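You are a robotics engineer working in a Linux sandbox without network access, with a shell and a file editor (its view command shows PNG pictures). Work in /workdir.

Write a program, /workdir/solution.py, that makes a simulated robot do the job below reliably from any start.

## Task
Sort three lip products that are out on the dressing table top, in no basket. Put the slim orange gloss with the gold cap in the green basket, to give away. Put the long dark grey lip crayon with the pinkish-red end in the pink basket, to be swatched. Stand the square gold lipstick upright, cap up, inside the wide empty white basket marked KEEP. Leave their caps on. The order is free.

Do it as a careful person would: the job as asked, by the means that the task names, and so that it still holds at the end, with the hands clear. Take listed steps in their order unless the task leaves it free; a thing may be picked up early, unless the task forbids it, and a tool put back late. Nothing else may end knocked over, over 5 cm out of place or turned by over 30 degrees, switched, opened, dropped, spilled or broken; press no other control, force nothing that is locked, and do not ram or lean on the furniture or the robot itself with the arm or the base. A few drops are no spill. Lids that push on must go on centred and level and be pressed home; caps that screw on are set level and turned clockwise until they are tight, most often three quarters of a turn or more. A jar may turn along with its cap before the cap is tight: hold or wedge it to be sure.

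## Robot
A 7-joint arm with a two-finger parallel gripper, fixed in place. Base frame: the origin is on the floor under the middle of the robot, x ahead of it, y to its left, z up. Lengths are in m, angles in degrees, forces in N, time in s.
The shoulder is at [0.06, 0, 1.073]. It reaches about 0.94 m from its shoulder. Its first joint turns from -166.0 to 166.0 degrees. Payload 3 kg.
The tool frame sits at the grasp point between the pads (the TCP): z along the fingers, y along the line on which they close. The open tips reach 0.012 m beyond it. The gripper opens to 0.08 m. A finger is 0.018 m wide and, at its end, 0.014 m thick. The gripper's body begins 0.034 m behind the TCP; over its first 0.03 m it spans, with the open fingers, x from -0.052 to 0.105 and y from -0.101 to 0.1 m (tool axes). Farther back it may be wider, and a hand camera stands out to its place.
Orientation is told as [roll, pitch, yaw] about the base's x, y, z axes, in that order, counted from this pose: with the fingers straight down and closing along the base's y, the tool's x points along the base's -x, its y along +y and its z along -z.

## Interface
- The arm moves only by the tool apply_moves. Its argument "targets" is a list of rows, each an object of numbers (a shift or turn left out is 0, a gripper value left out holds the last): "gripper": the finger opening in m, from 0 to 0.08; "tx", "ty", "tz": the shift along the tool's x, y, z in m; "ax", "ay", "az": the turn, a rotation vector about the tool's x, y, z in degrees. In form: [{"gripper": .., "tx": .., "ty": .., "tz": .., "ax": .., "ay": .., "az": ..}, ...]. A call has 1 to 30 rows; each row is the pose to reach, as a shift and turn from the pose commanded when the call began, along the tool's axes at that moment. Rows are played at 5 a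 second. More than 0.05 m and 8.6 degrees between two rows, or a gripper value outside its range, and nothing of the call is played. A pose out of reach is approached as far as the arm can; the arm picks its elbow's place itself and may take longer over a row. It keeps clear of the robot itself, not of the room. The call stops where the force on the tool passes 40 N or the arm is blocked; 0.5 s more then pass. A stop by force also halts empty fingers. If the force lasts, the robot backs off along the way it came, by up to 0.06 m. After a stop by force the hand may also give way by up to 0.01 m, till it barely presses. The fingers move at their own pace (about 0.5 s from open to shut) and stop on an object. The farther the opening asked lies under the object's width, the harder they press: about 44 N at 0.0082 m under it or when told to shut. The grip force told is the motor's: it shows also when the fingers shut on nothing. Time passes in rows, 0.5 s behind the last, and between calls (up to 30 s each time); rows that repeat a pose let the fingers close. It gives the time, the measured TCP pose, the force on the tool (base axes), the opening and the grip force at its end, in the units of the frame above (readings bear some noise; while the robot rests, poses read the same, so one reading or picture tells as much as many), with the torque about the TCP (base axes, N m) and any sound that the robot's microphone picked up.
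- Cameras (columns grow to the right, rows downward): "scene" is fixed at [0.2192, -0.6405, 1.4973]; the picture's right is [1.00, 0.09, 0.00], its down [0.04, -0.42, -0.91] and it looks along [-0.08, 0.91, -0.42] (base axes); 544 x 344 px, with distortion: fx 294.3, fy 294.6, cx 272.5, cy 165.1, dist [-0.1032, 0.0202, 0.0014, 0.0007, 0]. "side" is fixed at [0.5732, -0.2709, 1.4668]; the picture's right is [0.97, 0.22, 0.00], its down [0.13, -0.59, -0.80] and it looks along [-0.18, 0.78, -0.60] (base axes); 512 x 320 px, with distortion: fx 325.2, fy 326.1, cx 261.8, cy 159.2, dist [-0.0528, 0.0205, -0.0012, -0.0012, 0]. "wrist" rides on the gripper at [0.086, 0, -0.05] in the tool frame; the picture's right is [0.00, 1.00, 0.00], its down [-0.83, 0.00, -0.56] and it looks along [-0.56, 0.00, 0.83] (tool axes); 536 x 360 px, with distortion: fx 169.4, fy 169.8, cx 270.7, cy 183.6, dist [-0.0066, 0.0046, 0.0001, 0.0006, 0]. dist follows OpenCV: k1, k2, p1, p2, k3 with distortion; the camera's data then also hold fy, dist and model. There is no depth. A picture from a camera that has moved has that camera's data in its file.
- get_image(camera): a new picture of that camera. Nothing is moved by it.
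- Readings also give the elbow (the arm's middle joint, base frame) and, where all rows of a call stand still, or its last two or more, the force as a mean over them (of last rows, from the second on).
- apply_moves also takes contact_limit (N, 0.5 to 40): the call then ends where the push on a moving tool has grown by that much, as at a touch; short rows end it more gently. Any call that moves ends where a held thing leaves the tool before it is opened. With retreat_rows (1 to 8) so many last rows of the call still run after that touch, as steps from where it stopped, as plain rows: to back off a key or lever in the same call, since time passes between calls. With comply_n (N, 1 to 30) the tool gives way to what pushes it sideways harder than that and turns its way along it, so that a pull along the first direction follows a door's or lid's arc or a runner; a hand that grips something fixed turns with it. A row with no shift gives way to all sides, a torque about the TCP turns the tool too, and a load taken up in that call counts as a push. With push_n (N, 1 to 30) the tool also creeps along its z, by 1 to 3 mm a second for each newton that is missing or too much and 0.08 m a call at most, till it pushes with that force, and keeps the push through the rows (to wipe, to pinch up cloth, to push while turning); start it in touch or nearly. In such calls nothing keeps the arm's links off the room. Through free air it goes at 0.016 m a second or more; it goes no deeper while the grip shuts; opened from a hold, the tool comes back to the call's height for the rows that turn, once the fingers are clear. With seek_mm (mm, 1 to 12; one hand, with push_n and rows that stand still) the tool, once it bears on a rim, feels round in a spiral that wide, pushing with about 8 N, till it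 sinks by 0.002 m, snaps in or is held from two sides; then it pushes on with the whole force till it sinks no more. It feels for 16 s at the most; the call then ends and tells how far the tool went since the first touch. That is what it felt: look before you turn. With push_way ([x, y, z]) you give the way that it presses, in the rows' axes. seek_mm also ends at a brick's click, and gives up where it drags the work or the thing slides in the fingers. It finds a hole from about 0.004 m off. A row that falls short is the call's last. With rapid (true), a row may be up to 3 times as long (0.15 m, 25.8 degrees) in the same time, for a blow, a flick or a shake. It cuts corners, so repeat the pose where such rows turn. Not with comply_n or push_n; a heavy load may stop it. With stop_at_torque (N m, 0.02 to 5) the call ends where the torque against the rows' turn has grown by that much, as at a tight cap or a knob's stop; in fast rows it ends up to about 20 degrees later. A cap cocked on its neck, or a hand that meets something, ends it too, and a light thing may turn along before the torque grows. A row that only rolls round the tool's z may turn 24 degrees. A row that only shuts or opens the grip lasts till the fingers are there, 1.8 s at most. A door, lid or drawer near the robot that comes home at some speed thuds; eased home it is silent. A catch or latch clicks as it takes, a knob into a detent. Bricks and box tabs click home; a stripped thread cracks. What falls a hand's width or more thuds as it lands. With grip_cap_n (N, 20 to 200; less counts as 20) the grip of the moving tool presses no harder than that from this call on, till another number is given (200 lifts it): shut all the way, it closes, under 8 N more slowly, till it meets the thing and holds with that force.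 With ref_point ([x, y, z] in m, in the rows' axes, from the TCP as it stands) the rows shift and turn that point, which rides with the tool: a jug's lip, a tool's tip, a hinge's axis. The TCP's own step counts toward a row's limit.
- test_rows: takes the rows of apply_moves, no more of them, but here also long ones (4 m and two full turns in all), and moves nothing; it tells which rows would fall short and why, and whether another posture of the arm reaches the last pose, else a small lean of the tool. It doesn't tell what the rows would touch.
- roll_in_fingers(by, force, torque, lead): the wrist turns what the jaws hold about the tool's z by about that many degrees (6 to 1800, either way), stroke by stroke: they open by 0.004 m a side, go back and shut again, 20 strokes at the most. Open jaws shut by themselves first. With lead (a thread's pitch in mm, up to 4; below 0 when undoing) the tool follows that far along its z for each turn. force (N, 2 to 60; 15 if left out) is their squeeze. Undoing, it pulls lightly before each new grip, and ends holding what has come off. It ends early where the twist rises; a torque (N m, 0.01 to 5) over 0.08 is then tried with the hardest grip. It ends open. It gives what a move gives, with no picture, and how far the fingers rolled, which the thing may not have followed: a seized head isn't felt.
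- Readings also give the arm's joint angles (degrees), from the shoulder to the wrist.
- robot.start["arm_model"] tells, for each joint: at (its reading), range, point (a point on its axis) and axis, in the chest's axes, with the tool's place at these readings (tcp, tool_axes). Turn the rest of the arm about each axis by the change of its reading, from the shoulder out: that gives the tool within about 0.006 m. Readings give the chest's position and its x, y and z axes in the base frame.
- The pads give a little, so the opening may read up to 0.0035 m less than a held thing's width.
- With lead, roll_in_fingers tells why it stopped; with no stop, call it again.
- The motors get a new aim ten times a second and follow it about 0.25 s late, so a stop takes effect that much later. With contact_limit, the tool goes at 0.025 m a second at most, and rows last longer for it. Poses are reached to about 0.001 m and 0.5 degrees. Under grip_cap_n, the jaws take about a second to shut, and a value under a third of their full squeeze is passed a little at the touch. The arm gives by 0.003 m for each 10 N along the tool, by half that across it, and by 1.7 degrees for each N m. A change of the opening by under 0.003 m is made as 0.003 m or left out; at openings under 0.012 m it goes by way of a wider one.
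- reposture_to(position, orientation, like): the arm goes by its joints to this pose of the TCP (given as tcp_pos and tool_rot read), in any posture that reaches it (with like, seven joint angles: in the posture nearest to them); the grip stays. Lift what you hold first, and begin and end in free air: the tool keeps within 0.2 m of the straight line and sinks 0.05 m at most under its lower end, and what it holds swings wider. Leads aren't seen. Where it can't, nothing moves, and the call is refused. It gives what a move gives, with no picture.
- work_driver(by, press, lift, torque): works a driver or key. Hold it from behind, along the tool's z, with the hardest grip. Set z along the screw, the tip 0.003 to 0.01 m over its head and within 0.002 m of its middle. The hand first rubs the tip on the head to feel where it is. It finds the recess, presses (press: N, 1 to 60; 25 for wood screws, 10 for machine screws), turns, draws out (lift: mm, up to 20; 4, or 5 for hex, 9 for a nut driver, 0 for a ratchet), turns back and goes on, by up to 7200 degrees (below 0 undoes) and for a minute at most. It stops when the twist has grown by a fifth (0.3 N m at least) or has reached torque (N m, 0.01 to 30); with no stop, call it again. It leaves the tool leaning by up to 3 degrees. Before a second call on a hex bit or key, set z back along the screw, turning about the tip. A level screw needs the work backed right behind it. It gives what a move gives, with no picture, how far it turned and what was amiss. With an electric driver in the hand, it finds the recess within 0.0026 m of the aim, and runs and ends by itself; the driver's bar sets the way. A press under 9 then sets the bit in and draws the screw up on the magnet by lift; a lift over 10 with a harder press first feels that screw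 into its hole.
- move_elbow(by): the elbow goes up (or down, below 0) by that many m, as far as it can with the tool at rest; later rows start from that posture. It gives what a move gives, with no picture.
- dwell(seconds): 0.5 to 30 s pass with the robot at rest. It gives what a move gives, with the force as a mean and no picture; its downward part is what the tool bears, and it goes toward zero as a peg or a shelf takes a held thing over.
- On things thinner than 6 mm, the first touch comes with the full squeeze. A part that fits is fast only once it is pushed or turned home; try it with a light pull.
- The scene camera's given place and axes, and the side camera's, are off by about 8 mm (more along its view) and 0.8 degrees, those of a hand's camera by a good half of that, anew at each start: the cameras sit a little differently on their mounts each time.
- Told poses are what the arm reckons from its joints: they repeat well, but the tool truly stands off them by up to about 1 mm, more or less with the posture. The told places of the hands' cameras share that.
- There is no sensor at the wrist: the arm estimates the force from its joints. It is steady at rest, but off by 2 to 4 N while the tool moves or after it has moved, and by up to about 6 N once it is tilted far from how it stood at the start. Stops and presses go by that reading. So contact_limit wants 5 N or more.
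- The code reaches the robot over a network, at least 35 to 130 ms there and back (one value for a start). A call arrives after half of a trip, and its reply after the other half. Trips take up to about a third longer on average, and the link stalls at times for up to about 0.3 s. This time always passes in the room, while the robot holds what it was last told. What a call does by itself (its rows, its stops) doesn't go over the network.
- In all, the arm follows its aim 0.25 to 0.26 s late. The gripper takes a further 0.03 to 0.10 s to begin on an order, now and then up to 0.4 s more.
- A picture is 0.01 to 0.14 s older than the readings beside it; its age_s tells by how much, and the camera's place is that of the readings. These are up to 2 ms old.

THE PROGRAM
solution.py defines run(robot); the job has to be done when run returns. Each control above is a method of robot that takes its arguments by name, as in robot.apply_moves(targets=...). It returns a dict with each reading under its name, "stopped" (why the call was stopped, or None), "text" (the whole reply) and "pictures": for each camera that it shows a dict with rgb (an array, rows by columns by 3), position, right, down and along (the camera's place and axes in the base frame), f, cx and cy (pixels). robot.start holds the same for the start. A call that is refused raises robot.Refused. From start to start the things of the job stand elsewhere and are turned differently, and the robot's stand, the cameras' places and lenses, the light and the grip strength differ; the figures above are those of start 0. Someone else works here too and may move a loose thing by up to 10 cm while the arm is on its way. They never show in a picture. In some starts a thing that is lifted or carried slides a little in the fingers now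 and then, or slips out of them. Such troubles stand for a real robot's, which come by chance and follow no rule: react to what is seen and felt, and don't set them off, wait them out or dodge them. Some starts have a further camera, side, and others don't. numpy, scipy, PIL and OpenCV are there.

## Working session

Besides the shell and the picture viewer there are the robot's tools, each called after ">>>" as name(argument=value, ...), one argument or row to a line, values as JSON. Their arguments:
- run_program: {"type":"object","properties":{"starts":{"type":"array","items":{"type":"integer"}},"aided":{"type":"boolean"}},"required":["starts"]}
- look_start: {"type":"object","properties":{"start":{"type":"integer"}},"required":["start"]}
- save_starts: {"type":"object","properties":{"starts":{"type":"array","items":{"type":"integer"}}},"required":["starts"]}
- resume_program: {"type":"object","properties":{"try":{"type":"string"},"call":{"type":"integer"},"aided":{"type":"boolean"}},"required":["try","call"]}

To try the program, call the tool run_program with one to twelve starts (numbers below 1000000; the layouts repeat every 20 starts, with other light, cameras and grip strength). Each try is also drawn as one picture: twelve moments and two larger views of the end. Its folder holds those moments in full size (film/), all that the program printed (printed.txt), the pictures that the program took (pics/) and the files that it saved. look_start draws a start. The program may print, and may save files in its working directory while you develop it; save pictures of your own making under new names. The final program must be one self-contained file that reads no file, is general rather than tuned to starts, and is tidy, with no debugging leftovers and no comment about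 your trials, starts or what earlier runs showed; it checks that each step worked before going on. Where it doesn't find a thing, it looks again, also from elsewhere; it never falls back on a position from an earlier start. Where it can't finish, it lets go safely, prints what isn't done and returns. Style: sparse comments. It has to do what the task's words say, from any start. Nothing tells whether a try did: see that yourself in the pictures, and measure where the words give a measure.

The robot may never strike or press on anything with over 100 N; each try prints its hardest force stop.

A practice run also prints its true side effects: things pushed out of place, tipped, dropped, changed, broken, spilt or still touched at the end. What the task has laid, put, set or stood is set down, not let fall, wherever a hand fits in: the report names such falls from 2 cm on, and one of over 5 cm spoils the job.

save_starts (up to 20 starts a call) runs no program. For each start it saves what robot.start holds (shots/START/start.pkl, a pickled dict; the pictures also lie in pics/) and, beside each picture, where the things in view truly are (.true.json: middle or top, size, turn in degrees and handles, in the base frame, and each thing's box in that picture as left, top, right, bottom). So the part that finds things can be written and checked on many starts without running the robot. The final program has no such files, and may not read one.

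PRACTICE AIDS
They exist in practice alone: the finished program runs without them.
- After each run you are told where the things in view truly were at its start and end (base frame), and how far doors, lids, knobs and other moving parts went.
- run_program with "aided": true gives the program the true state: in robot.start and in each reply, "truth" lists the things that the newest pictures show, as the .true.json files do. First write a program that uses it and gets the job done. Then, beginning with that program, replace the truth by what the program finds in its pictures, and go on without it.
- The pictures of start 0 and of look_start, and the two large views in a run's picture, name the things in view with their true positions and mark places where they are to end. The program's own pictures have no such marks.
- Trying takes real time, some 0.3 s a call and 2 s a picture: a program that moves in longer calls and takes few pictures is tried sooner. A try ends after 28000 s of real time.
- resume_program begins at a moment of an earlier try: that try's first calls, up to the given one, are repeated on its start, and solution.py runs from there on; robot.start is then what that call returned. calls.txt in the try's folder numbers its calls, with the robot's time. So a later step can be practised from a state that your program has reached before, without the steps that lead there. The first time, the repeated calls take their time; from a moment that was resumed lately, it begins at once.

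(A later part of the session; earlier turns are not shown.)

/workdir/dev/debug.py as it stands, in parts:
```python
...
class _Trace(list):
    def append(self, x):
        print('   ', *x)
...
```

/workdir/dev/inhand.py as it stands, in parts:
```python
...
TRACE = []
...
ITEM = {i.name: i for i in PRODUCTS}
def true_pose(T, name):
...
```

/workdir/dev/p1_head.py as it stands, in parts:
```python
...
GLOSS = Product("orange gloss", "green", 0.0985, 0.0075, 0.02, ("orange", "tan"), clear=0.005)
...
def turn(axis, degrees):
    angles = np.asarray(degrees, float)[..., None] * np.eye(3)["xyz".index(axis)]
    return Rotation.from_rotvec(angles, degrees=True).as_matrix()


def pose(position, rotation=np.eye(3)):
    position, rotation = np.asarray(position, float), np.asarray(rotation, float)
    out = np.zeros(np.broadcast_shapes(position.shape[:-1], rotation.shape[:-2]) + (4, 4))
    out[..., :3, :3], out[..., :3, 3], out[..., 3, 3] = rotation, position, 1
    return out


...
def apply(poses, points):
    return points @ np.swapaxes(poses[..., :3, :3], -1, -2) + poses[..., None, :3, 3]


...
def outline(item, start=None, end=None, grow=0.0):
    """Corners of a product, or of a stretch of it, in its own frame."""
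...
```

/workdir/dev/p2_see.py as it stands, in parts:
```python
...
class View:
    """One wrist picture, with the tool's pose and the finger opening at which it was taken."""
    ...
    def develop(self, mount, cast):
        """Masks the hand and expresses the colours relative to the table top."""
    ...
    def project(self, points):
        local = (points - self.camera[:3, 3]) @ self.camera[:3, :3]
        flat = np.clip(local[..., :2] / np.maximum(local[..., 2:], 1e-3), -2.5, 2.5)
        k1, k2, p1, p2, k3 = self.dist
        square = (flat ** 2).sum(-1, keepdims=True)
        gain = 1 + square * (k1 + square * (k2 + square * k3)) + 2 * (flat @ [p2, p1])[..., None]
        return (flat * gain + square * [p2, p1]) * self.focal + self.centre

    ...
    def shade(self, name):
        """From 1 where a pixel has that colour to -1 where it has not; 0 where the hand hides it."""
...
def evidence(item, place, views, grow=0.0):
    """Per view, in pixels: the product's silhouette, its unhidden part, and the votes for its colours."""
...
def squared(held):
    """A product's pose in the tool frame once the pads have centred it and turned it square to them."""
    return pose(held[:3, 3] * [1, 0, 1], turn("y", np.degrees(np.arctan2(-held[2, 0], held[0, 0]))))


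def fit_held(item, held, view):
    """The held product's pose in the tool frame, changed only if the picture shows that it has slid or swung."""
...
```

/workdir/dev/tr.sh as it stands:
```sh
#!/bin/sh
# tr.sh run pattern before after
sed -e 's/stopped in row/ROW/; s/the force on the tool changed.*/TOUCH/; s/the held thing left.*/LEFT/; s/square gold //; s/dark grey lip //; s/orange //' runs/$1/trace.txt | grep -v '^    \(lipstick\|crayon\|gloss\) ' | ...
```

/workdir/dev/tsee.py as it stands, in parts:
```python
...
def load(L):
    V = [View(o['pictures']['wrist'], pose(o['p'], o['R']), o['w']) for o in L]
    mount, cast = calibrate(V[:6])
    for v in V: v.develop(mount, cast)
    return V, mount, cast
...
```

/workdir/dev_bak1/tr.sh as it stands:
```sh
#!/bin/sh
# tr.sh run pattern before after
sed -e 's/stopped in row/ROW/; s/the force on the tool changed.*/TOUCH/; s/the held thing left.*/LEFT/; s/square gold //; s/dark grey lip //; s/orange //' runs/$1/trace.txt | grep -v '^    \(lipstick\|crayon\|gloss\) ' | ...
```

>>> run_program(
  starts=[65,67,70,74,80,95],
  aided=true,
)

```text
start 65: the program ran to its end; ended at 256 s after 117 calls; force stops 0; side effects: none; picture: runs/017_start65/film.png
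truly, at the start (base frame, m): lip gloss middle [0.259, 0.653, 0.757], turned -47.0 degrees; give away basket top [0.639, 0.326, 0.752], turned -178.0 degrees; lip crayon middle [0.346, 0.6, 0.757], turned -45.0 degrees; to swatch basket top [0.077, 0.742, 0.752], turned 130.0 degrees; square lipstick middle [0.389, 0.502, 0.765], turned -45.0 degrees; keep basket top [0.529, 0.67, 0.752], turned -45.0 degrees; to swatch basket middle [0.077, 0.742, 0.778], turned 130.0 degrees
truly, at the end (base frame, m): lip gloss middle [0.627, 0.324, 0.76], turned -87.0 degrees; give away basket top [0.638, 0.326, 0.752], turned -178.0 degrees; lip crayon middle [0.076, 0.741, 0.76], turned 40.0 degrees; to swatch basket top [0.076, 0.741, 0.752], turned 130.0 degrees; square lipstick middle [0.389, 0.502, 0.765], turned -45.0 degrees; keep basket top [0.529, 0.67, 0.752], turned -45.0 degrees; square lipstick cap middle [0.389, 0.502, 0.809], turned -45.0 degrees; give away basket middle [0.638, 0.326, 0.778], turned -178.0 degrees; lip gloss wand cap middle [0.647, 0.325, 0.76], turned -87.0 degrees; keep basket middle [0.529, 0.67, 0.778], turned -45.0 degrees
truly, parts that move: lipstick carton flap turns from 0 (shut) to 170 (open) degrees: -0 at the start, -0 to -0 on the way, -0 at the end; lipstick carton flap turns from 0 (shut) to 170 (open) degrees: -0 at the start, -0 to -0 on the way, -0 at the end; parcel scale tare button slides from 0 (shut) to 2 (open) mm: -0 at the start, -0 to -0 on the way, -0 at the end; cooler door turns from 0 (shut) to 115 (open) degrees: 0 at the start, 0 to 0 on the way, 0 at the end; right unit top drawer slides from 0 (shut) to 400 (open) mm: 0 at the start, 0 to 0 on the way, 0 at the end; lipstick carton flap turns from 0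 (shut) to 170 (open) degrees: -0 at the start, -0 to -0 on the way, -0 at the end; lipstick twist barrel turns from 0 (shut) to 360 (open) degrees: -0 at the start, -0 to -0 on the way, -0 at the end; lipstick twist barrel turns from 0 (shut) to 360 (open) degrees: -0 at the start, -0 to -0 on the way, -0 at the end
The dark grey lip crayon: TEST drop at 1 of 15.
The orange gloss: TEST drop at 4 of 17.  cpu 84

start 67: the program ran to its end; ended at 279 s after 127 calls; force stops 0; side effects: none; picture: runs/017_start67/film.png
truly, at the start (base frame, m): lip gloss middle [0.259, 0.583, 0.757], turned -47.0 degrees; lip crayon middle [0.345, 0.53, 0.757], turned -45.0 degrees; to swatch basket top [0.059, 0.727, 0.752], turned 25.0 degrees; square lipstick middle [0.389, 0.431, 0.765], turned -45.0 degrees; keep basket top [0.529, 0.6, 0.752], turned -45.0 degrees; square lipstick cap middle [0.389, 0.431, 0.809], turned -45.0 degrees; lip gloss wand cap middle [0.274, 0.596, 0.757], turned -47.0 degrees; lip crayon cap middle [0.373, 0.557, 0.757], turned -45.0 degrees; to swatch basket middle [0.059, 0.727, 0.778], turned 25.0 degrees
truly, at the end (base frame, m): lip gloss middle [0.609, 0.242, 0.76], turned 97.0 degrees; give away basket top [0.625, 0.265, 0.752], turned 8.0 degrees; lip crayon middle [0.036, 0.715, 0.76], turned 115.0 degrees; to swatch basket top [0.059, 0.727, 0.752], turned 25.0 degrees; square lipstick middle [0.389, 0.431, 0.765], turned -45.0 degrees; keep basket top [0.529, 0.6, 0.752], turned -45.0 degrees; square lipstick cap middle [0.389, 0.431, 0.809], turned -45.0 degrees; give away basket middle [0.625, 0.265, 0.778], turned 8.0 degrees; lip gloss wand cap middle [0.629, 0.244, 0.76], turned 97.0 degrees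; keep basket middle [0.529, 0.6, 0.778], turned -45.0 degrees
truly, parts that move: lipstick carton flap turns from 0 (shut) to 170 (open) degrees: -0 at the start, -0 to -0 on the way, -0 at the end; lipstick carton flap turns from 0 (shut) to 170 (open) degrees: -0 at the start, -0 to -0 on the way, -0 at the end; parcel scale tare button slides from 0 (shut) to 2 (open) mm: -0 at the start, -0 to -0 on the way, -0 at the end; cooler door turns from 0 (shut) to 115 (open) degrees: 0 at the start, 0 to 0 on the way, 0 at the end; right unit top drawer slides from 0 (shut) to 400 (open) mm: 0 at the start, 0 to 0 on the way, 0 at the end; lipstick carton flap turns from 0 (shut) to 170 (open) degrees: -0 at the start, -0 to -0 on the way, -0 at the end; lipstick twist barrel turns from 0 (shut) to 360 (open) degrees: -0 at the start, -0 to -0 on the way, -0 at the end; lipstick twist barrel turns from 0 (shut) to 360 (open) degrees: -0 at the start, -0 to -0 on the way, -0 at the end
The dark grey lip crayon: TEST drop at 14 of 26.
The orange gloss: TEST drop at 9 of 17.
The orange gloss: it slipped out.  cpu 99

start 70: the program ran to its end; ended at 660 s after 281 calls; force stops 0; side effects: none; picture: runs/017_start70/film.png
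truly, at the start (base frame, m): lip gloss middle [0.295, 0.689, 0.757], turned -47.0 degrees; give away basket top [0.721, 0.403, 0.752], turned -113.0 degrees; lip crayon middle [0.381, 0.636, 0.757], turned -45.0 degrees; to swatch basket top [0.071, 0.841, 0.752], turned 10.0 degrees; square lipstick middle [0.424, 0.537, 0.765], turned -45.0 degrees; keep basket top [0.564, 0.706, 0.752], turned -45.0 degrees
truly, at the end (base frame, m): lip gloss middle [0.709, 0.379, 0.76], turned 158.0 degrees; give away basket top [0.721, 0.404, 0.752], turned -113.0 degrees; lip crayon middle [0.07, 0.77, 0.757], turned -80.0 degrees; to swatch basket top [0.071, 0.841, 0.752], turned 10.0 degrees; square lipstick middle [0.424, 0.537, 0.765], turned -45.0 degrees; keep basket top [0.564, 0.706, 0.752], turned -45.0 degrees; square lipstick cap middle [0.424, 0.537, 0.809], turned -45.0 degrees; lip gloss wand cap middle [0.702, 0.36, 0.76], turned 158.0 degrees; give away basket middle [0.721, 0.404, 0.778], turned -113.0 degrees
truly, parts that move: lipstick carton flap turns from 0 (shut) to 170 (open) degrees: -0 at the start, -0 to -0 on the way, -0 at the end; lipstick carton flap turns from 0 (shut) to 170 (open) degrees: -0 at the start, -0 to -0 on the way, -0 at the end; parcel scale tare button slides from 0 (shut) to 2 (open) mm: -0 at the start, -0 to -0 on the way, -0 at the end; cooler door turns from 0 (shut) to 115 (open) degrees: 0 at the start, 0 to 0 on the way, 0 at the end; right unit top drawer slides from 0 (shut) to 400 (open) mm: 0 at the start, 0 to 0 on the way, 0 at the end; lipstick twist barrel turns from 0 (shut) to 360 (open) degrees: -0 at the start, -0 to -0 on the way, -0 at the end; lipstick twist barrel turns from 0 (shut) to 360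 (open) degrees: -0 at the start, -0 to -0 on the way, -0 at the end; lipstick carton flap turns from 0 (shut) to 170 (open) degrees: -0 at the start, -0 to -0 on the way, -0 at the end
The dark grey lip crayon: TEST drop at 11 of 14.
The dark grey lip crayon: there is no room for the hand.
The dark grey lip crayon: there is no room for the hand.
The orange gloss: TEST drop at 5 of 18.
The dark grey lip crayon: there is no room for the hand.
The dark grey lip crayon: there is no room for the hand.
The dark grey lip crayon: there is no room for the hand.
The dark grey lip crayon: there is no room for the hand.
The dark grey lip crayon: there is no room for the hand.
The dark grey lip crayon: there is no room for the hand.
Not done: the dark grey lip crayon is not in the pink basket as asked (there is no room for the hand).  cpu 262

start 74: the program ran to its end; ended at 793 s after 344 calls; force stops 0; side effects: none; picture: runs/017_start74/film.png
truly, at the start (base frame, m): lip gloss middle [0.224, 0.618, 0.757], turned -47.0 degrees; give away basket top [0.713, 0.344, 0.752], turned 58.0 degrees; lip crayon middle [0.31, 0.565, 0.757], turned -45.0 degrees; to swatch basket top [-0.021, 0.823, 0.752], turned -171.0 degrees; square lipstick middle [0.354, 0.467, 0.765], turned -45.0 degrees; keep basket top [0.494, 0.635, 0.752], turned -45.0 degrees; square lipstick cap middle [0.354, 0.467, 0.809], turned -45.0 degrees; lip crayon cap middle [0.338, 0.592, 0.757], turned -45.0 degrees; give away basket middle [0.713, 0.344, 0.778], turned 58.0 degrees; keep basket middle [0.494, 0.635, 0.778], turned -45.0 degrees
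truly, at the end (base frame, m): lip gloss middle [0.224, 0.618, 0.757], turned -48.0 degrees; give away basket top [0.713, 0.344, 0.752], turned 58.0 degrees; lip crayon middle [0.233, 0.595, 0.757], turned -57.0 degrees; to swatch basket top [-0.021, 0.823, 0.752], turned -171.0 degrees; square lipstick middle [0.354, 0.467, 0.765], turned -45.0 degrees; keep basket top [0.494, 0.635, 0.752], turned -45.0 degrees; square lipstick cap middle [0.354, 0.467, 0.809], turned -45.0 degrees; keep basket middle [0.494, 0.635, 0.778], turned -45.0 degrees; give away basket middle [0.713, 0.344, 0.778], turned 58.0 degrees; lip crayon cap middle [0.266, 0.616, 0.757], turned -57.0 degrees; lip gloss wand cap middle [0.239, 0.632, 0.757], turned -48.0 degrees
truly, parts that move: cooler door turns from 0 (shut) to 115 (open) degrees: 0 at the start, 0 to 0 on the way, 0 at the end; right unit top drawer slides from 0 (shut) to 400 (open) mm: 0 at the start, 0 to 0 on the way, 0 at the end; parcel scale tare button slides from 0 (shut) to 2 (open) mm: -0 at the start, -0 to -0 on the way, -0 at the end; lipstick carton flap turns from 0 (shut) to 170 (open) degrees: -0 at the start, -0 to -0 on the way, -0 at the end; lipstick carton flap turns from 0 (shut) to 170 (open) degrees: -0 at the start, -0 to -0 on the way, -0 at the end; lipstick carton flap turns from 0 (shut) to 170 (open) degrees: -0 at the start, -0 to -0 on the way, -0 at the end; lipstick twist barrel turns from 0 (shut) to 360 (open) degrees: -0 at the start, -0 to -0 on the way, -0 at the end; lipstick twist barrel turns from 0 (shut) to 360 (open) degrees: -0 at the start, -0 to -0 on the way, -0 at the end
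The dark grey lip crayon: TEST drop at 2 of 14.
The dark grey lip crayon: there is no room for the hand.
The dark grey lip crayon: there is no room for the hand.
The orange gloss: there is no room for the hand.
The orange gloss: there is no room for the hand.
The orange gloss: there is no room for the hand.
The dark grey lip crayon: there is no room for the hand.
The dark grey lip crayon: there is no room for the hand.
The dark grey lip crayon: there is no room for the hand.
The orange gloss: there is no room for the hand.
The orange gloss: there is no room for the hand.
The orange gloss: there is no room for the hand.
The dark grey lip crayon: there is no room for the hand.
The dark grey lip crayon: there is no room for the hand.
The dark grey lip crayon: there is no room for the hand.
The orange gloss: there is no room for the hand.
The orange gloss: there is no room for the hand.
The orange gloss: there is no room for the hand.
Not done: the dark grey lip crayon is not in the pink basket as asked (there is no room for the hand).
Not done: the orange gloss is not in the green basket as asked (there is no room for the hand).  cpu 378

start 80: the program ran to its end; ended at 261 s after 122 calls; force stops 0; side effects: none; picture: runs/017_start80/film.png
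truly, at the start (base frame, m): lip gloss middle [0.259, 0.653, 0.757], turned -47.0 degrees; give away basket top [0.696, 0.327, 0.752], turned 19.0 degrees; lip crayon middle [0.346, 0.6, 0.757], turned -45.0 degrees; to swatch basket top [-0.018, 0.881, 0.752], turned 120.0 degrees; square lipstick middle [0.389, 0.502, 0.765], turned -45.0 degrees; keep basket top [0.529, 0.67, 0.752], turned -45.0 degrees; square lipstick cap middle [0.389, 0.502, 0.809], turned -45.0 degrees
truly, at the end (base frame, m): lip gloss middle [0.724, 0.336, 0.76], turned 109.0 degrees; give away basket top [0.734, 0.34, 0.752], turned 20.0 degrees; lip crayon middle [0.011, 0.828, 0.76], turned -150.0 degrees; to swatch basket top [-0.017, 0.879, 0.752], turned 120.0 degrees; square lipstick middle [0.389, 0.502, 0.765], turned -45.0 degrees; keep basket top [0.529, 0.67, 0.752], turned -45.0 degrees; square lipstick cap middle [0.389, 0.502, 0.809], turned -45.0 degrees; lip gloss wand cap middle [0.705, 0.329, 0.76], turned 109.0 degrees; give away basket middle [0.734, 0.34, 0.778], turned 20.0 degrees; keep basket middle [0.529, 0.67, 0.778], turned -45.0 degrees
truly, parts that move: cooler door turns from 0 (shut) to 115 (open) degrees: 0 at the start, 0 to 0 on the way, 0 at the end; right unit top drawer slides from 0 (shut) to 400 (open) mm: 0 at the start, 0 to 0 on the way, 0 at the end; parcel scale tare button slides from 0 (shut) to 2 (open) mm: -0 at the start, -0 to -0 on the way, -0 at the end; lipstick carton flap turns from 0 (shut) to 170 (open) degrees: -0 at the start, -0 to -0 on the way, -0 at the end; lipstick carton flap turns from 0 (shut) to 170 (open) degrees: -0 at the start, -0 to -0 on the way, -0 at the end; lipstick twist barrel turns from 0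 (shut) to 360 (open) degrees: -0 at the start, -0 to -0 on the way, -0 at the end; lipstick carton flap turns from 0 (shut) to 170 (open) degrees: -0 at the start, -0 to -0 on the way, -0 at the end; lipstick twist barrel turns from 0 (shut) to 360 (open) degrees: -0 at the start, -0 to -0 on the way, -0 at the end
The dark grey lip crayon: TEST drop at 11 of 13.
The orange gloss: TEST drop at 4 of 19.  cpu 88

start 95: the program ran to its end; ended at 191 s after 92 calls; force stops 0; side effects: none; picture: runs/017_start95/film.png
truly, at the start (base frame, m): lip gloss middle [0.259, 0.583, 0.757], turned -47.0 degrees; give away basket top [0.503, 0.279, 0.752], turned -97.0 degrees; lip crayon middle [0.345, 0.53, 0.757], turned -45.0 degrees; to swatch basket top [0.094, 0.682, 0.752], turned -23.0 degrees; square lipstick middle [0.389, 0.431, 0.765], turned -45.0 degrees; keep basket top [0.529, 0.6, 0.752], turned -45.0 degrees; give away basket middle [0.503, 0.279, 0.778], turned -97.0 degrees; square lipstick cap middle [0.389, 0.431, 0.809], turned -45.0 degrees; lip crayon cap middle [0.373, 0.557, 0.757], turned -45.0 degrees
truly, at the end (base frame, m): lip gloss middle [0.502, 0.282, 0.76], turned 173.0 degrees; give away basket top [0.503, 0.279, 0.752], turned -97.0 degrees; lip crayon middle [0.148, 0.666, 0.76], turned -129.0 degrees; to swatch basket top [0.094, 0.682, 0.752], turned -23.0 degrees; square lipstick middle [0.39, 0.431, 0.765], turned -43.0 degrees; keep basket top [0.529, 0.6, 0.752], turned -45.0 degrees; square lipstick cap middle [0.39, 0.431, 0.809], turned -43.0 degrees; give away basket middle [0.503, 0.279, 0.778], turned -97.0 degrees; lip gloss wand cap middle [0.504, 0.302, 0.76], turned 173.0 degrees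; keep basket middle [0.529, 0.6, 0.778], turned -45.0 degrees
truly, parts that move: cooler door turns from 0 (shut) to 115 (open) degrees: 0 at the start, 0 to 0 on the way, 0 at the end; right unit top drawer slides from 0 (shut) to 400 (open) mm: 0 at the start, 0 to 0 on the way, 0 at the end; parcel scale tare button slides from 0 (shut) to 2 (open) mm: -0 at the start, -0 to -0 on the way, -0 at the end; make-up remover spray trigger turns from 0 (shut) to 20 (open) degrees: -0 at the start, -0 to -0 on the way, -0 at the end; lipstick carton flap turns from 0 (shut) to 170 (open) degrees: -0 at the start, -0 to -0 on the way, -0 at the end; lipstick carton flap turns from 0 (shut) to 170 (open) degrees: -0 at the start, -0 to -0 on the way, -0 at the end; lipstick carton flap turns from 0 (shut) to 170 (open) degrees: -0 at the start, -0 to -0 on the way, -0 at the end; lipstick twist barrel turns from 0 (shut) to 360 (open) degrees: -0 at the start, -0 to -0 on the way, -0 at the end
The dark grey lip crayon: TEST drop at 14 of 18.
The orange gloss: TEST drop at 5 of 13.  cpu 72
```

```bash
cd /workdir; dev/tr.sh 017_start80 'TRUE give' 14 14 | cut -c1-125; echo; dev/tr.sh 017_start67 'it slipped out' 12 12 | cut -c1-125
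```

```text
    held 0.36 0.99 [-0.0032 13.6803  0.0016]
    confirm green 0.66 [0.0018 0.1291]
100 apply 1  t=217.8 [0.6969, 0.329, 0.892] [0.1, -3.1, 19.7] F [-1.7, 0.3, -0.4] w 0.014  
101 apply 4 8 t=221.3 [0.6973, 0.3289, 0.8289] [0.0, -3.0, 19.7] F [-1.3, 0.8, 0.6] w 0.014 ROW 4: TOUCH
102 apply 1 8 t=222.9 [0.6961, 0.3292, 0.8022] [-0.2, -2.8, 19.7] F [0.1, -0.5, 1.1] w 0.014  
103 apply 13 5 t=225.2 [0.6976, 0.3292, 0.7889] [0.2, -3.0, 19.7] F [-0.6, -0.1, 2.1] w 0.014 ROW 9: TOUCH
104 apply 7 5 t=227.2 [0.6974, 0.3297, 0.7853] [0.0, -2.7, 19.7] F [0.1, -0.8, 4.3] w 0.014  
>> let_go 
105 apply 1  t=228.4 [0.6966, 0.329, 0.7839] [0.0, -2.7, 19.7] F [0.2, -0.9, 0.0] w 0.018  
106 apply 3  t=229.6 [0.6964, 0.3288, 0.8725] [-0.1, -2.6, 19.7] F [0.2, -0.3, -0.7] w 0.018  
>> relocate gloss
107 apply 1  t=230.7 [0.6967, 0.329, 0.8728] [-0.1, -2.7, 19.7] F [-1.0, 1.4, -0.8] w 0.08  
108 apply 4  t=232.1 [0.7118, 0.3353, 0.9097] [0.2, 0.3, -2.6] F [-0.6, -1.8, -3.2] w 0.08  
  TRUE lip gloss [0.724, 0.336, 0.76] 109.0 90
  TRUE give away basket [0.734, 0.34, 0.778] 20.0 0
110 picture 18
111 apply 11  t=235.9 [0.7126, 0.3347, 0.9092] [0.0, 0.2, 72.3] F [-0.8, -0.4, -0.7] w 0.08  
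113 picture 19
    confirm green 0.64 [0.0016 0.7994]
>> relocate crayon
114 apply 1  t=239.4 [0.7125, 0.3351, 0.9096] [0.0, 0.2, 72.1] F [-0.2, -0.9, -0.2] w 0.08  
115 apply 24  t=244.7 [0.0904, 0.6928, 0.9081] [-0.1, 0.3, 131.1] F [0.0, -0.9, -2.3] w 0.08  
116 apply 3  t=246.0 [0.0121, 0.7382, 0.9104] [-0.2, 0.0, 138.8] F [-0.4, -0.8, 0.5] w 0.08  
118 picture 20
119 apply 11  t=249.9 [0.0127, 0.7389, 0.9107] [0.2, 0.0, 63.7] F [-0.3, -1.3, -0.9] w 0.08  
121 picture 21
    confirm pink 0.59 [0.0001 0.0096]
122 apply 20  t=261.3 [0.4128, 0.3525, 1.0506] [0.0, -0.2, 45.1] F [-2.1, 0.5, -0.4] w 0.08  

93 apply 1  t=220.8 [0.4756, 0.3984, 0.7643] [0.0, 18.3, 21.8] F [2.7, -1.4, 1.4] w 0.0139  
>> deliver gloss
94 apply 4  t=222.8 [0.4751, 0.3977, 0.8742] [-0.1, 18.3, 21.7] F [2.7, -0.3, 1.3] w 0.0139  
95 apply 7  t=224.8 [0.6233, 0.2649, 0.8889] [0.2, 0.3, 8.7] F [1.6, 0.4, 0.5] w 0.0139  
  TRUE lip gloss [0.612, 0.264, 0.877] -55.0 72
97 picture 17
    held 0.72 0.85 [ 0.008  -9.2044 -0.0002]
    confirm green 0.73 [0.0023 0.1205]
98 apply 1  t=228.0 [0.6243, 0.2628, 0.8889] [0.1, 0.3, 8.2] F [1.0, 0.4, 0.0] w 0.0139  
99 apply 3 8 t=231.0 [0.6242, 0.2636, 0.8208] [0.1, 0.3, 8.3] F [1.3, 0.5, 1.2] w 0.0 ROW 3: LEFT
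100 apply 1 8 t=232.4 [0.6242, 0.2634, 0.8012] [0.1, 0.3, 8.2] F [2.2, -1.0, 0.8] w 0.0  
101 apply 13 5 t=235.5 [0.6242, 0.2632, 0.7831] [0.1, 0.3, 8.3] F [1.5, -0.6, 1.0] w 0.0  
The gloss: it slipped out.
>> recover gloss
>> let_go 
102 apply 1  t=236.4 [0.6242, 0.2631, 0.7832] [0.1, 0.3, 8.3] F [1.4, -0.5, 1.1] w 0.0121  
103 apply 3  t=237.6 [0.6231, 0.2626, 0.8715] [0.1, 0.3, 8.2] F [0.7, -1.8, -0.2] w 0.0121  
>> relocate gloss
104 apply 1  t=238.9 [0.6243, 0.2628, 0.8718] [0.1, 0.3, 8.2] F [1.1, -2.2, -0.7] w 0.08  
105 apply 2  t=240.0 [0.626, 0.2635, 0.9096] [-0.1, -0.1, -4.9] F [0.9, -0.5, 0.3] w 0.08  
  TRUE lip gloss [0.609, 0.242, 0.76] 97.0 90
107 picture 18
108 apply 11  t=243.8 [0.6257, 0.2644, 0.9098] [-0.1, -0.2, 70.1] F [0.5, -1.0, 0.2] w 0.08  
110 picture 19
>> relocate crayon
```

```bash
cd /workdir; cat > /tmp/a.py <<'E'
import sys; sys.path.insert(0,'dev')
from inhand import *
ims=[]
for r in ('017_start70','017_start74'):
    D = pickle.load(open('runs/%s/log.pkl' % r,'rb'))
    ims.append(np.hstack([D['log'][k]['picture']['rgb'] for k in (7,8)]))
cv2.imwrite('pics/show.png', np.vstack(ims)[..., ::-1])
E
python3 /tmp/a.py
```

```text
(no output)
```

View /workdir/pics/show.png

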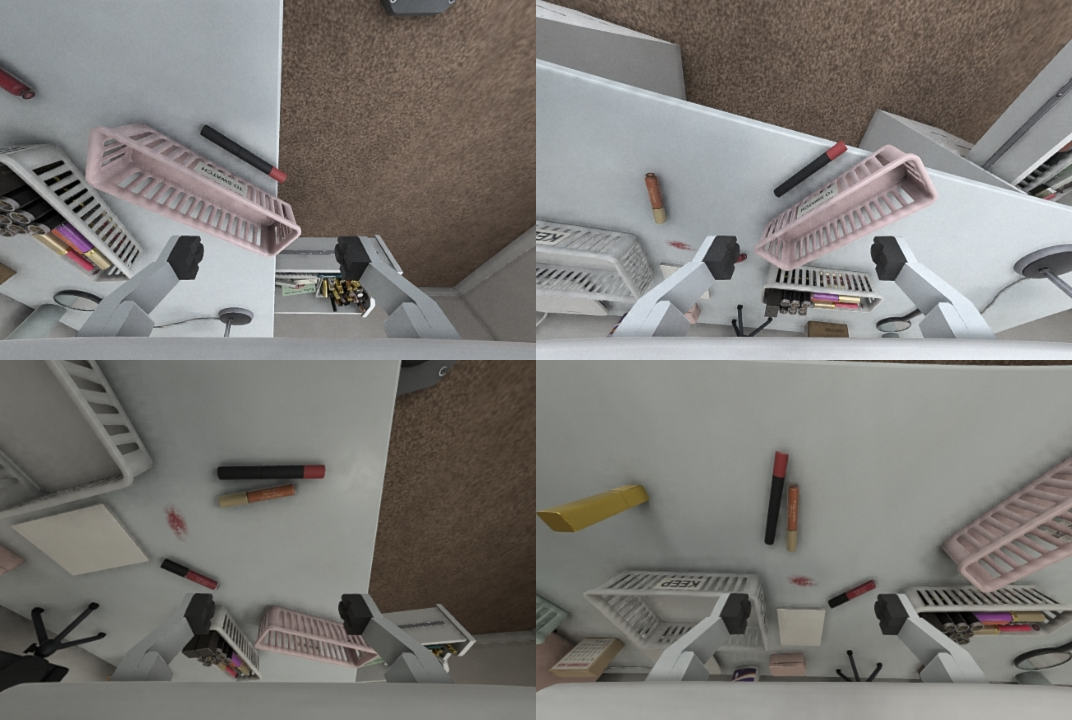

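```bash
cd /workdir; grep -n 'green\|>>\|TRUE' runs/017_start80/trace.txt | cut -c1-100 | tail -32; cat > /tmp/a.py <<'E'
import sys; sys.path.insert(0,'dev')
from inhand import *
np.set_printoptions(precision=4)
D = pickle.load(open('runs/017_start80/log.pkl','rb'))
for k,o in enumerate(D['log']):
    t=o['T'].get('give away basket'); print(k, o['n'], t and (t.get('centre'), t.get('top')), o['baskets'].get('green', np.eye(4))[:2,3], o['tool'][:3,3])
E
python3 /tmp/a.py
```

```text
1:>> survey
15:    green 1.32 0.73 0.79
31:>> take dark grey lip crayon
46:>> recover dark grey lip crayon
47:>> let_go 
49:>> relocate dark grey lip crayon
52:  TRUE lip crayon [0.161, 0.772, 0.757] -154.0 90
58:>> take dark grey lip crayon
69:>> deliver dark grey lip crayon
72:  TRUE lip crayon [0.017, 0.814, 0.89] -158.0 102
80:>> let_go 
83:>> relocate dark grey lip crayon
86:  TRUE lip crayon [0.011, 0.828, 0.76] -150.0 90
87:  TRUE to swatch basket [-0.017, 0.879, 0.778] 120.0 0
99:>> take orange gloss
114:>> recover orange gloss
115:>> let_go 
117:>> relocate orange gloss
120:  TRUE lip gloss [0.368, 0.58, 0.757] -48.0 90
126:>> take orange gloss
137:>> deliver orange gloss
141:  TRUE lip gloss [0.706, 0.329, 0.849] 97.0 26
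144:    confirm green 0.66 [0.0018 0.1291]
150:>> let_go 
153:>> relocate orange gloss
156:  TRUE lip gloss [0.724, 0.336, 0.76] 109.0 90
157:  TRUE give away basket [0.734, 0.34, 0.778] 20.0 0
163:    confirm green 0.64 [0.0016 0.7994]
164:>> relocate dark grey lip crayon
0 4 ([0.696, 0.327, 0.778], None) [0. 0.] [0.6876 0.2036 1.0198]
1 7 ([0.696, 0.327, 0.778], None) [0. 0.] [0.5797 0.3376 0.9896]
2 10 ([0.696, 0.327, 0.778], None) [0. 0.] [0.5187 0.4746 1.0207]
3 13 ([0.696, 0.327, 0.778], None) [0. 0.] [0.3699 0.5371 1.0399]
4 16 ([0.696, 0.327, 0.778], None) [0. 0.] [0.2583 0.6085 0.9895]
5 19 ([0.696, 0.327, 0.778], None) [0. 0.] [0.0828 0.6593 1.0198]
6 23 ([0.696, 0.327, 0.778], None) [0.6934 0.3274] [0.3485 0.6032 0.8744]
7 36 ([0.696, 0.327, 0.778], None) [0.6934 0.3274] [0.0205 0.739  0.9091]
8 39 ([0.696, 0.327, 0.778], None) [0.6934 0.3274] [0.0206 0.7395 0.9102]
9 43 ([0.696, 0.327, 0.778], None) [0.6934 0.3274] [0.1687 0.7515 0.8732]
10 52 ([0.696, 0.327, 0.778], None) [0.6934 0.3274] [0.0234 0.7969 0.9016]
11 62 ([0.696, 0.327, 0.778], None) [0.6934 0.3274] [0.0133 0.7385 0.9092]
12 65 ([0.696, 0.327, 0.778], None) [0.6934 0.3274] [0.0135 0.7387 0.9096]
13 69 ([0.696, 0.327, 0.778], None) [0.6934 0.3274] [0.2659 0.6596 0.8745]
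14 82 ([0.696, 0.327, 0.778], None) [0.6934 0.3274] [0.4016 0.5568 0.9098]
15 85 ([0.696, 0.327, 0.778], None) [0.6934 0.3274] [0.4022 0.5567 0.9097]
16 89 ([0.696, 0.327, 0.778], None) [0.6934 0.3274] [0.3892 0.6    0.8748]
17 99 ([0.696, 0.327, 0.778], None) [0.6934 0.3274] [0.6958 0.3279 0.8912]
18 110 ([0.734, 0.34, 0.778], None) [0.6949 0.3284] [0.7117 0.3355 0.9101]
19 113 ([0.734, 0.34, 0.778], None) [0.6949 0.3284] [0.7125 0.3351 0.9096]
20 118 ([0.734, 0.34, 0.778], None) [0.6962 0.3275] [0.0125 0.7384 0.91  ]
21 121 ([0.734, 0.34, 0.778], None) [0.6962 0.3275] [0.0131 0.7388 0.9104]
```

```bash
cd /workdir; sed -n 126,146p runs/017_start80/trace.txt | sed -e 's/stopped in row/ROW/' | cut -c1-130; python3 dev/inhand.py '01[67]_*'; cat dev/theld.py; cat > /tmp/a.py <<'E'
import sys; sys.path.insert(0,'dev')
from inhand import *
D = pickle.load(open('runs/017_start80/log.pkl','rb'))
E = pickle.load(open('runs/017_start67/log.pkl','rb'))
ims=[]
for DD,k in ((D,17),(E,17)):
    o=DD['log'][k]; v=View(o['picture'],o['tool'],o['width']).develop(*DD['calibration'])
    im=cv2.resize(o['picture']['rgb'],None,fx=3,fy=3,interpolation=cv2.INTER_CUBIC)
    h=cv2.convexHull(((v.project(apply(o['tool']@o['held'],outline(GLOSS)))+.5)*3).astype('i4')); cv2.polylines(im,[h],True,(0,0,255),1)
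    ims.append(im[200:1080,600:1020])
cv2.imwrite('pics/show.png', np.hstack(ims)[..., ::-1])
E
python3 /tmp/a.py
```

```text
>> take orange gloss
86 apply 1  t=185.5 [0.4022, 0.5567, 0.9096] [0.1, 0.1, 103.1] F [-0.8, 0.3, 0.0] w 0.037  
87 apply 20  t=190.0 [0.3893, 0.5999, 0.8746] [-0.3, -17.9, -137.9] F [0.6, -1.2, 0.4] w 0.037  
89 picture 16
    orange gloss 0.15 1.0 False [0.376 0.589 0.757] [0.75 0.66 0.  ]
    orange gloss 0.16 1.0 False [0.375 0.588 0.757] [0.75 0.66 0.  ]
90 apply 1  t=195.6 [0.388, 0.599, 0.8742] [-0.2, -17.9, -138.0] F [0.6, 1.0, 0.7] w 0.037  
91 apply 4 8 t=199.8 [0.3888, 0.6001, 0.7824] [0.2, -18.3, -138.6] F [0.0, -2.0, 0.3] w 0.037  
92 apply 20 5 t=203.6 [0.3884, 0.6001, 0.7646] [-0.1, -17.9, -138.5] F [-1.2, 1.3, 0.1] w 0.037 ROW 16: the force on the tool chan
93 apply 8 5 t=205.0 [0.3887, 0.6, 0.7646] [-0.1, -17.9, -138.5] F [-0.9, 1.0, 0.0] w 0.0372 ROW 4: the force on the tool changed 
94 apply 1  t=205.9 [0.3887, 0.6, 0.7647] [-0.2, -17.9, -138.5] F [-0.3, 0.2, 0.1] w 0.0142  
>> deliver orange gloss
95 apply 4  t=207.7 [0.3877, 0.5994, 0.8835] [-0.1, -17.9, -138.6] F [-1.6, -0.5, -2.1] w 0.014  
96 apply 24  t=213.0 [0.6266, 0.3903, 0.8909] [-0.2, -6.1, 65.6] F [-1.8, -0.2, -2.0] w 0.014  
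97 apply 7  t=214.9 [0.6957, 0.3282, 0.8915] [0.0, -3.1, 19.8] F [-0.3, -0.8, 0.6] w 0.014  
  TRUE lip gloss [0.706, 0.329, 0.849] 97.0 26
99 picture 17
    held 0.36 0.99 [-0.0032 13.6803  0.0016]
    confirm green 0.66 [0.0018 0.1291]
100 apply 1  t=217.8 [0.6969, 0.329, 0.892] [0.1, -3.1, 19.7] F [-1.7, 0.3, -0.4] w 0.014  
101 apply 4 8 t=221.3 [0.6973, 0.3289, 0.8289] [0.0, -3.0, 19.7] F [-1.3, 0.8, 0.6] w 0.014 ROW 4: the force on the tool changed b
016_start61 10 li [ 0.7  0.9 -3.5] -0 | 11 li [ 0.7  0.6 -3.1] 0 | 12 li [ 2.   0.8 -4.1] -2 | 13 li [ 1.4  0.9 -3.3] 0 | 20 cr [ 0.1 -0.6 -1.1] 0 | 21 cr [ 0.7  0.5 -0.5] -0 | 22 cr [ 1.7  0.9 -1.3] -0 | 23 cr [ 0.4  0.1 -1.2] 0 | 30 gl [-3.2  0.4  1. ] 0 | 31 gl [-1.7 -0.4  1. ] 1 | 32 gl [-3.1 -0.1  0.9] 0 | 33 gl [-2.2  0.3  0.4] -0
016_start63 10 li [ 1.9 -0.7 -0.5] 0 | 11 li [ 1.9  0.2 -0.7] -1 | 12 li [ 0.9 -1.  -0.3] 0 | 13 li [ 2.1 -0.1 -1. ] -0 | 20 cr [ 0.9  0.1 -0.6] -0 | 21 cr [ 1.6 -0.5 -0. ] 0 | 22 cr [ 2.4  0.5 -0.1] 0 | 23 cr [ 1.9  0.5 -0.3] 0 | 30 gl [-1.8 -0.3  0.6] -0 | 31 gl [-1.7 -1.1  0.6] 0 | 32 gl [-2.5 -1.4  0.5] 0 | 33 gl [-2.  -0.5  1. ] 0
016_start64 10 li [-0.1 -0.1  1.2] 0 | 11 li [ 0.  -0.3  0.7] 0 | 12 li [-0.5 -0.3  1.1] -0 | 13 li [0.4 0.2 1.3] 0 | 20 cr [0.3 0.1 0.7] 0 | 21 cr [0.4 0.7 1. ] 0 | 22 cr [ 0.6 -0.4  0.7] -0 | 23 cr [-0.1  0.4  0.9] -0 | 30 gl [-0.6  1.   0.9] -0 | 31 gl [-0.5  0.6  0.7] -0 | 32 gl [-1.3  0.8  0. ] 0
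016_start78 10 li [ 3.4  0.  -5.1] 0 | 11 li [ 3.7  0.1 -4.5] 0 | 12 li [ 4.2  0.8 -5.2] 0 | 13 li [ 3.7  0.2 -5.1] 0 | 51 gl [-3.9  0.3  0.6] 0 | 52 gl [-3.9  0.2 -0.1] 0 | 53 gl [-2.5  1.3 -0.5] -0 | 54 gl [-3.6  0.7 -0.1] 0 | 58 cr [-0.1  0.5  0. ] 0
017_start65 10 cr [-0.  -0.5 -0. ] 0 | 17 gl [-0.9  0.8 -1.3] -1
017_start67 10 cr [ 0.8 -0.4 -1.4] -0 | 17 gl [0.7 6.5 0.4] -2
017_start70 25 gl [ 3.2 -0.7 -0.5] -0
017_start74 
017_start80 10 cr [ 1.5 -2.9 -0.9] 0 | 17 gl [12.5 -1.1 17. ] 50
017_start95 13 gl [-1.1 -0.4 -0.5] 0
import sys, time; sys.path.insert(0,'dev')
from inhand import *
for f in sorted(glob.glob('runs/%s/log.pkl' % sys.argv[1])):
    D = pickle.load(open(f, 'rb'))
    for k, o in enumerate(D['log']):
        if o['item']:
            c, ax = true_pose(o['T'], o['item']); R = o['tool'][:3, :3]
            c = R.T @ (c - o['tool'][:3, 3]); ax = R.T @ ax; h = o['held']; it = ITEM[o['item']]
            true = squared(pose(c, np.c_[ax, ax, ax]))
            def d(p):
                m = p @ np.linalg.inv(h); return np.array([m[0, 3]*1e3, m[2, 3]*1e3, np.degrees(np.arctan2(-m[2, 0], m[0, 0]))])
            v = View(o['picture'], o['tool'], o['width']).develop(*D['calibration'])
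            new = fit_held(it, h, v); t = TRACE[-1]
            print(f.split('/')[1][-2:], k, o['item'].split()[-1][:2], 'x%4.0f' % (h[0, 3]*1e3), 'true', d(true), 'fit', t[3] * [1e3, 1, 1e3], 'out', d(new), t[1], t[2])
```

View /workdir/pics/show.png

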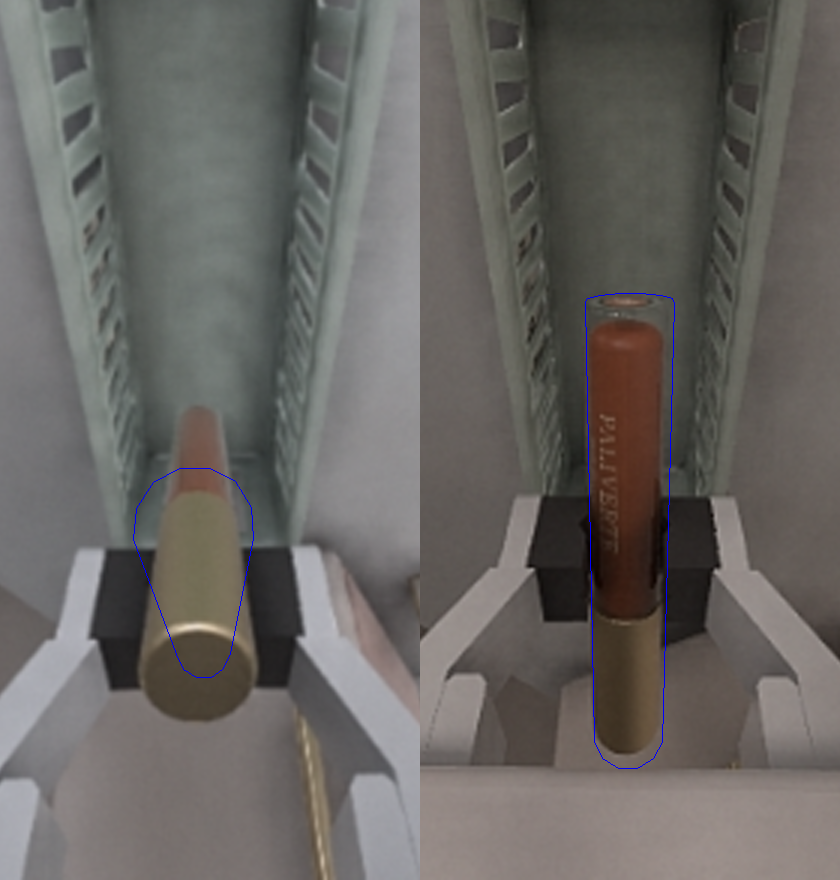

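```bash
cd /workdir; cat > /tmp/a.py <<'E'
import sys; sys.path.insert(0,'dev')
from inhand import *
np.set_printoptions(precision=3)
D = pickle.load(open('runs/017_start80/log.pkl','rb'))
o=D['log'][17]; v=View(o['picture'],o['tool'],o['width']).develop(*D['calibration']); held=o['held']
print(held)
c, ax = true_pose(o['T'], o['item']); R = o['tool'][:3, :3]
c = R.T @ (c - o['tool'][:3, 3]); ax = R.T @ ax; true=squared(pose(c, np.c_[ax, ax, ax])); print(true)
print('true', evidence(GLOSS, v.tool@true, [v]).ravel())
for a in range(-90,91,10):
    print(a, evidence(GLOSS, v.tool@pose([0,0,0],turn('y',a))@held, [v]).ravel())
a = o['picture']['rgb']; b = np.dstack([((v.shade(n)+1)*127).astype('u1') for n in ('orange','tan','any')])
im=np.hstack([cv2.resize(i[150:330,200:340],None,fx=4,fy=4,interpolation=cv2.INTER_NEAREST) for i in (a,b)])
h=cv2.convexHull(((v.project(apply(o['tool']@true,outline(GLOSS)))+.5-[200,150])*4).astype('i4')); cv2.polylines(im,[h],True,(0,0,255),1)
cv2.imwrite('pics/show.png', im[..., ::-1])
E
python3 /tmp/a.py
```

```text
[[ 0.952  0.     0.307 -0.015]
 [ 0.     1.     0.    -0.   ]
 [-0.307  0.     0.952  0.013]
 [ 0.     0.     0.     1.   ]]
[[ 0.38   0.     0.925 -0.002]
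 [ 0.     1.     0.    -0.   ]
 [-0.925  0.     0.38   0.03 ]
 [ 0.     0.     0.     1.   ]]
true [2668.809 2150.17   795.378]
-90 [10362.254  3124.051 -1257.822]
-80 [ 7915.203  3240.659 -1295.95 ]
-70 [ 6236.105  3245.414 -1300.813]
-60 [ 5050.002  3273.797 -1304.48 ]
-50 [ 4226.152  3341.871 -1363.013]
-40 [ 3577.956  3276.612 -1276.516]
-30 [3043.347 2891.411 -890.013]
-20 [2556.891 2404.271 -410.05 ]
-10 [2074.404 1910.573   15.69 ]
0 [1547.333 1332.059  476.739]
10 [1071.091  738.712  726.692]
20 [1385.606  932.721  812.44 ]
30 [2261.159 1611.835  651.045]
40 [3140.447 2311.08    57.042]
50 [3926.963 2973.507 -639.466]
60 [ 4562.678  3566.903 -1376.683]
70 [ 5028.97   3835.827 -1844.941]
80 [ 5319.649  4048.379 -2282.029]
90 [ 5766.849  4271.505 -2733.894]
```

View /workdir/pics/show.png

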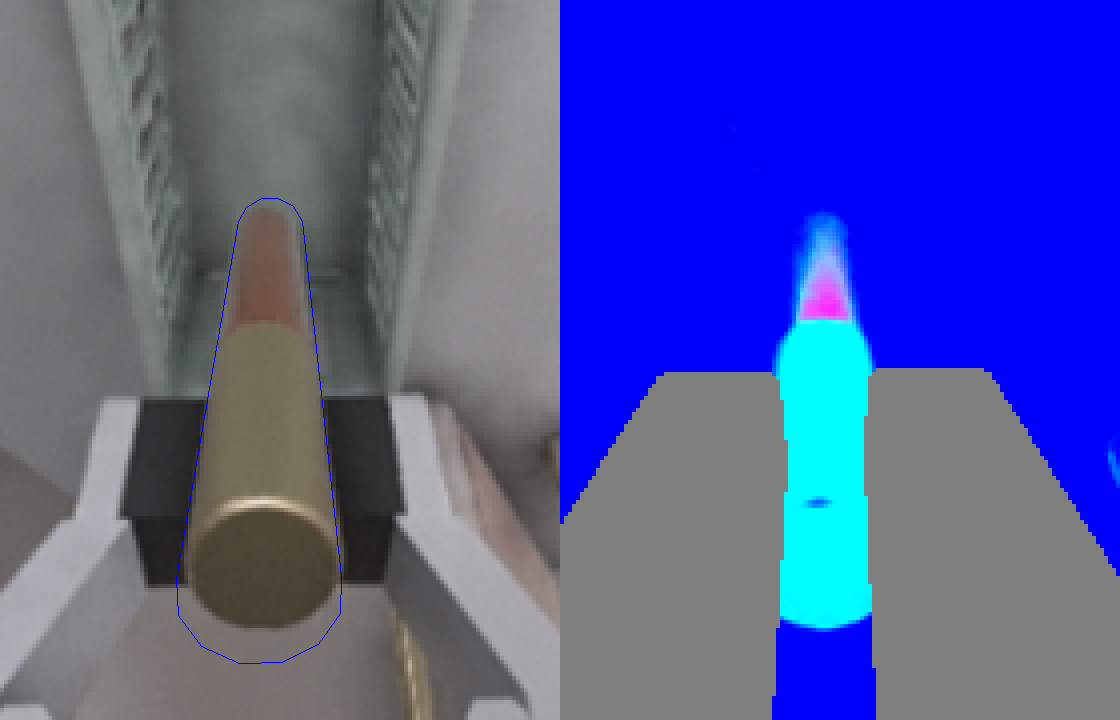

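```bash
cd /workdir; cat > dev/theld2.py <<'E'
import sys, time; sys.path.insert(0,'dev')
from inhand import *
import os
def cases():
    if os.path.exists('/tmp/held.pkl'): return pickle.load(open('/tmp/held.pkl','rb'))
    out = []
    for f in sorted(glob.glob('runs/01[4-9]*/log.pkl')):
        D = pickle.load(open(f, 'rb')); seen = set()
        for k, o in enumerate(D['log']):
            if o['item'] and o['T'] and (o['item'], o['held'].tobytes()) not in seen:
                seen.add((o['item'], o['held'].tobytes()))
                c, ax = true_pose(o['T'], o['item']); R = o['tool'][:3, :3]
                c = R.T @ (c - o['tool'][:3, 3]); ax = R.T @ ax
                out.append((f.split('/')[1], k, o, D['calibration'], squared(pose(c, np.c_[ax, ax, ax]))))
    pickle.dump(out, open('/tmp/held.pkl','wb')); return out
def d(p, h):
    a = np.degrees(np.arctan2(-p[2, 0], p[0, 0]) - np.arctan2(-h[2, 0], h[0, 0]))
    return np.array([(p[0, 3]-h[0, 3])*1e3, (p[2, 3]-h[2, 3])*1e3, (a + 180) % 360 - 180]).round()
if __name__ == '__main__':
  for name, k, o, cal, true in cases():
    it = ITEM[o['item']]; h = o['held']
    if it.upright and len(sys.argv) < 2: continue
    v = View(o['picture'], o['tool'], o['width']).develop(*cal)
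    new = fit_held(it, h, v); t = TRACE[-1]
    print(name[1:3], name[-2:], k, o['item'].split()[-1][:2], 'x%4.0f a%4.0f' % (h[0, 3]*1e3, np.degrees(np.arctan2(-h[2, 0], h[0, 0]))), 'true', d(true, h), 'fit', (t[3] * [1e3, 1, 1e3]).round(), 'out', d(new, h), t[1], t[2])
E
python3 dev/theld2.py
```

```text
14 38 11 cr x   1 a-171 true [ 2. -1.  0.] fit [ 1. -0. -0.] out [0. 0. 0.] 0.83 0.91
14 38 15 gl x  18 a-180 true [ 1. -1. -0.] fit [ 2.  1. -1.] out [0. 0. 0.] 0.68 0.71
14 41 12 cr x   1 a-170 true [1. 1. 0.] fit [ 2. -5. -1.] out [0. 0. 0.] 0.65 0.81
14 41 19 gl x -16 a-171 true [-0.  2.  4.] fit [ 8. 21.  1.] out [0. 0. 0.] -0.01 0.6
14 47 11 cr x   1 a-171 true [ 2. -1.  0.] fit [ 1. -0.  1.] out [0. 0. 0.] 0.7 0.74
14 47 15 gl x   2 a-162 true [-1.  0.  0.] fit [15. 17.  2.] out [0. 0. 0.] -0.05 0.5
14 49 11 cr x   1 a-171 true [ 2. -0. -0.] fit [2. 0. 1.] out [0. 0. 0.] 0.71 0.78
14 49 15 gl x   2 a-162 true [1. 0. 0.] fit [ 2. -2.  0.] out [0. 0. 0.] -0.2 -0.17
14 50 11 cr x  20 a -18 true [ 1.  0. -0.] fit [-0. -1. -0.] out [0. 0. 0.] 0.79 0.84
14 50 15 gl x   2 a-162 true [1. 1. 0.] fit [13. 21.  1.] out [0. 0. 0.] -0.56 -0.45
14 58 11 cr x   1 a-171 true [ 1. -0.  0.] fit [ 1.  1. -0.] out [0. 0. 0.] 0.87 0.92
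14 58 15 gl x  17 a 180 true [-1. -0.  0.] fit [ 2.  1. -0.] out [0. 0. 0.] 0.63 0.65
16 61 20 cr x   1 a-171 true [ 0. -1.  0.] fit [ 3.  1. -1.] out [0. 0. 0.] 0.65 0.74
16 61 30 gl x -14 a-162 true [-3.  1.  0.] fit [ 5. 14.  0.] out [0. 0. 0.] -0.08 0.56
16 63 20 cr x   1 a-171 true [ 1. -1. -0.] fit [ 2. -1. -1.] out [0. 0. 0.] 0.83 0.92
16 63 30 gl x -16 a-171 true [-2.  1. -0.] fit [15. 30.  3.] out [0. 0. 0.] -0.34 0.18
16 64 20 cr x  -1 a 171 true [0. 1. 0.] fit [ 2.  2. -1.] out [0. 0. 0.] 0.77 0.85
16 64 30 gl x  -2 a 162 true [-1.  1. -0.] fit [ 4. -5. -2.] out [0. 0. 0.] 0.53 0.59
16 78 51 gl x  35 a 180 true [-4.  1.  0.] fit [  2. -16.  -2.] out [0. 0. 0.] 0.41 0.65
16 78 58 cr x  -1 a-180 true [-0.  0.  0.] fit [ 2.  1. -1.] out [0. 0. 0.] 0.86 0.93
17 65 10 cr x  -2 a 162 true [-0. -0.  0.] fit [-1. -7.  0.] out [0. 0. 0.] 0.8 0.87
17 65 17 gl x  16 a 171 true [-1. -1. -1.] fit [ 1. -4. -1.] out [0. 0. 0.] 0.79 0.84
17 67 10 cr x   1 a-171 true [ 1. -1. -0.] fit [ 1.  1. -0.] out [0. 0. 0.] 0.75 0.78
17 67 17 gl x  -2 a 162 true [ 1.  0. -2.] fit [ 8. -9. -0.] out [0. 0. 0.] 0.72 0.85
17 70 25 gl x -16 a   9 true [ 3. -1. -0.] fit [ 5. 13.  2.] out [0. 0. 0.] 0.33 0.58
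17 80 10 cr x -20 a-162 true [ 2. -1.  0.] fit [-0.  2.  1.] out [0. 0. 0.] 0.65 0.78
17 80 17 gl x -15 a  18 true [13. 17. 50.] fit [-3. 14.  2.] out [0. 0. 0.] 0.36 0.99
17 95 13 gl x  16 a 171 true [-1. -1.  0.] fit [ 3. -4. -2.] out [0. 0. 0.] 0.75 0.85
```

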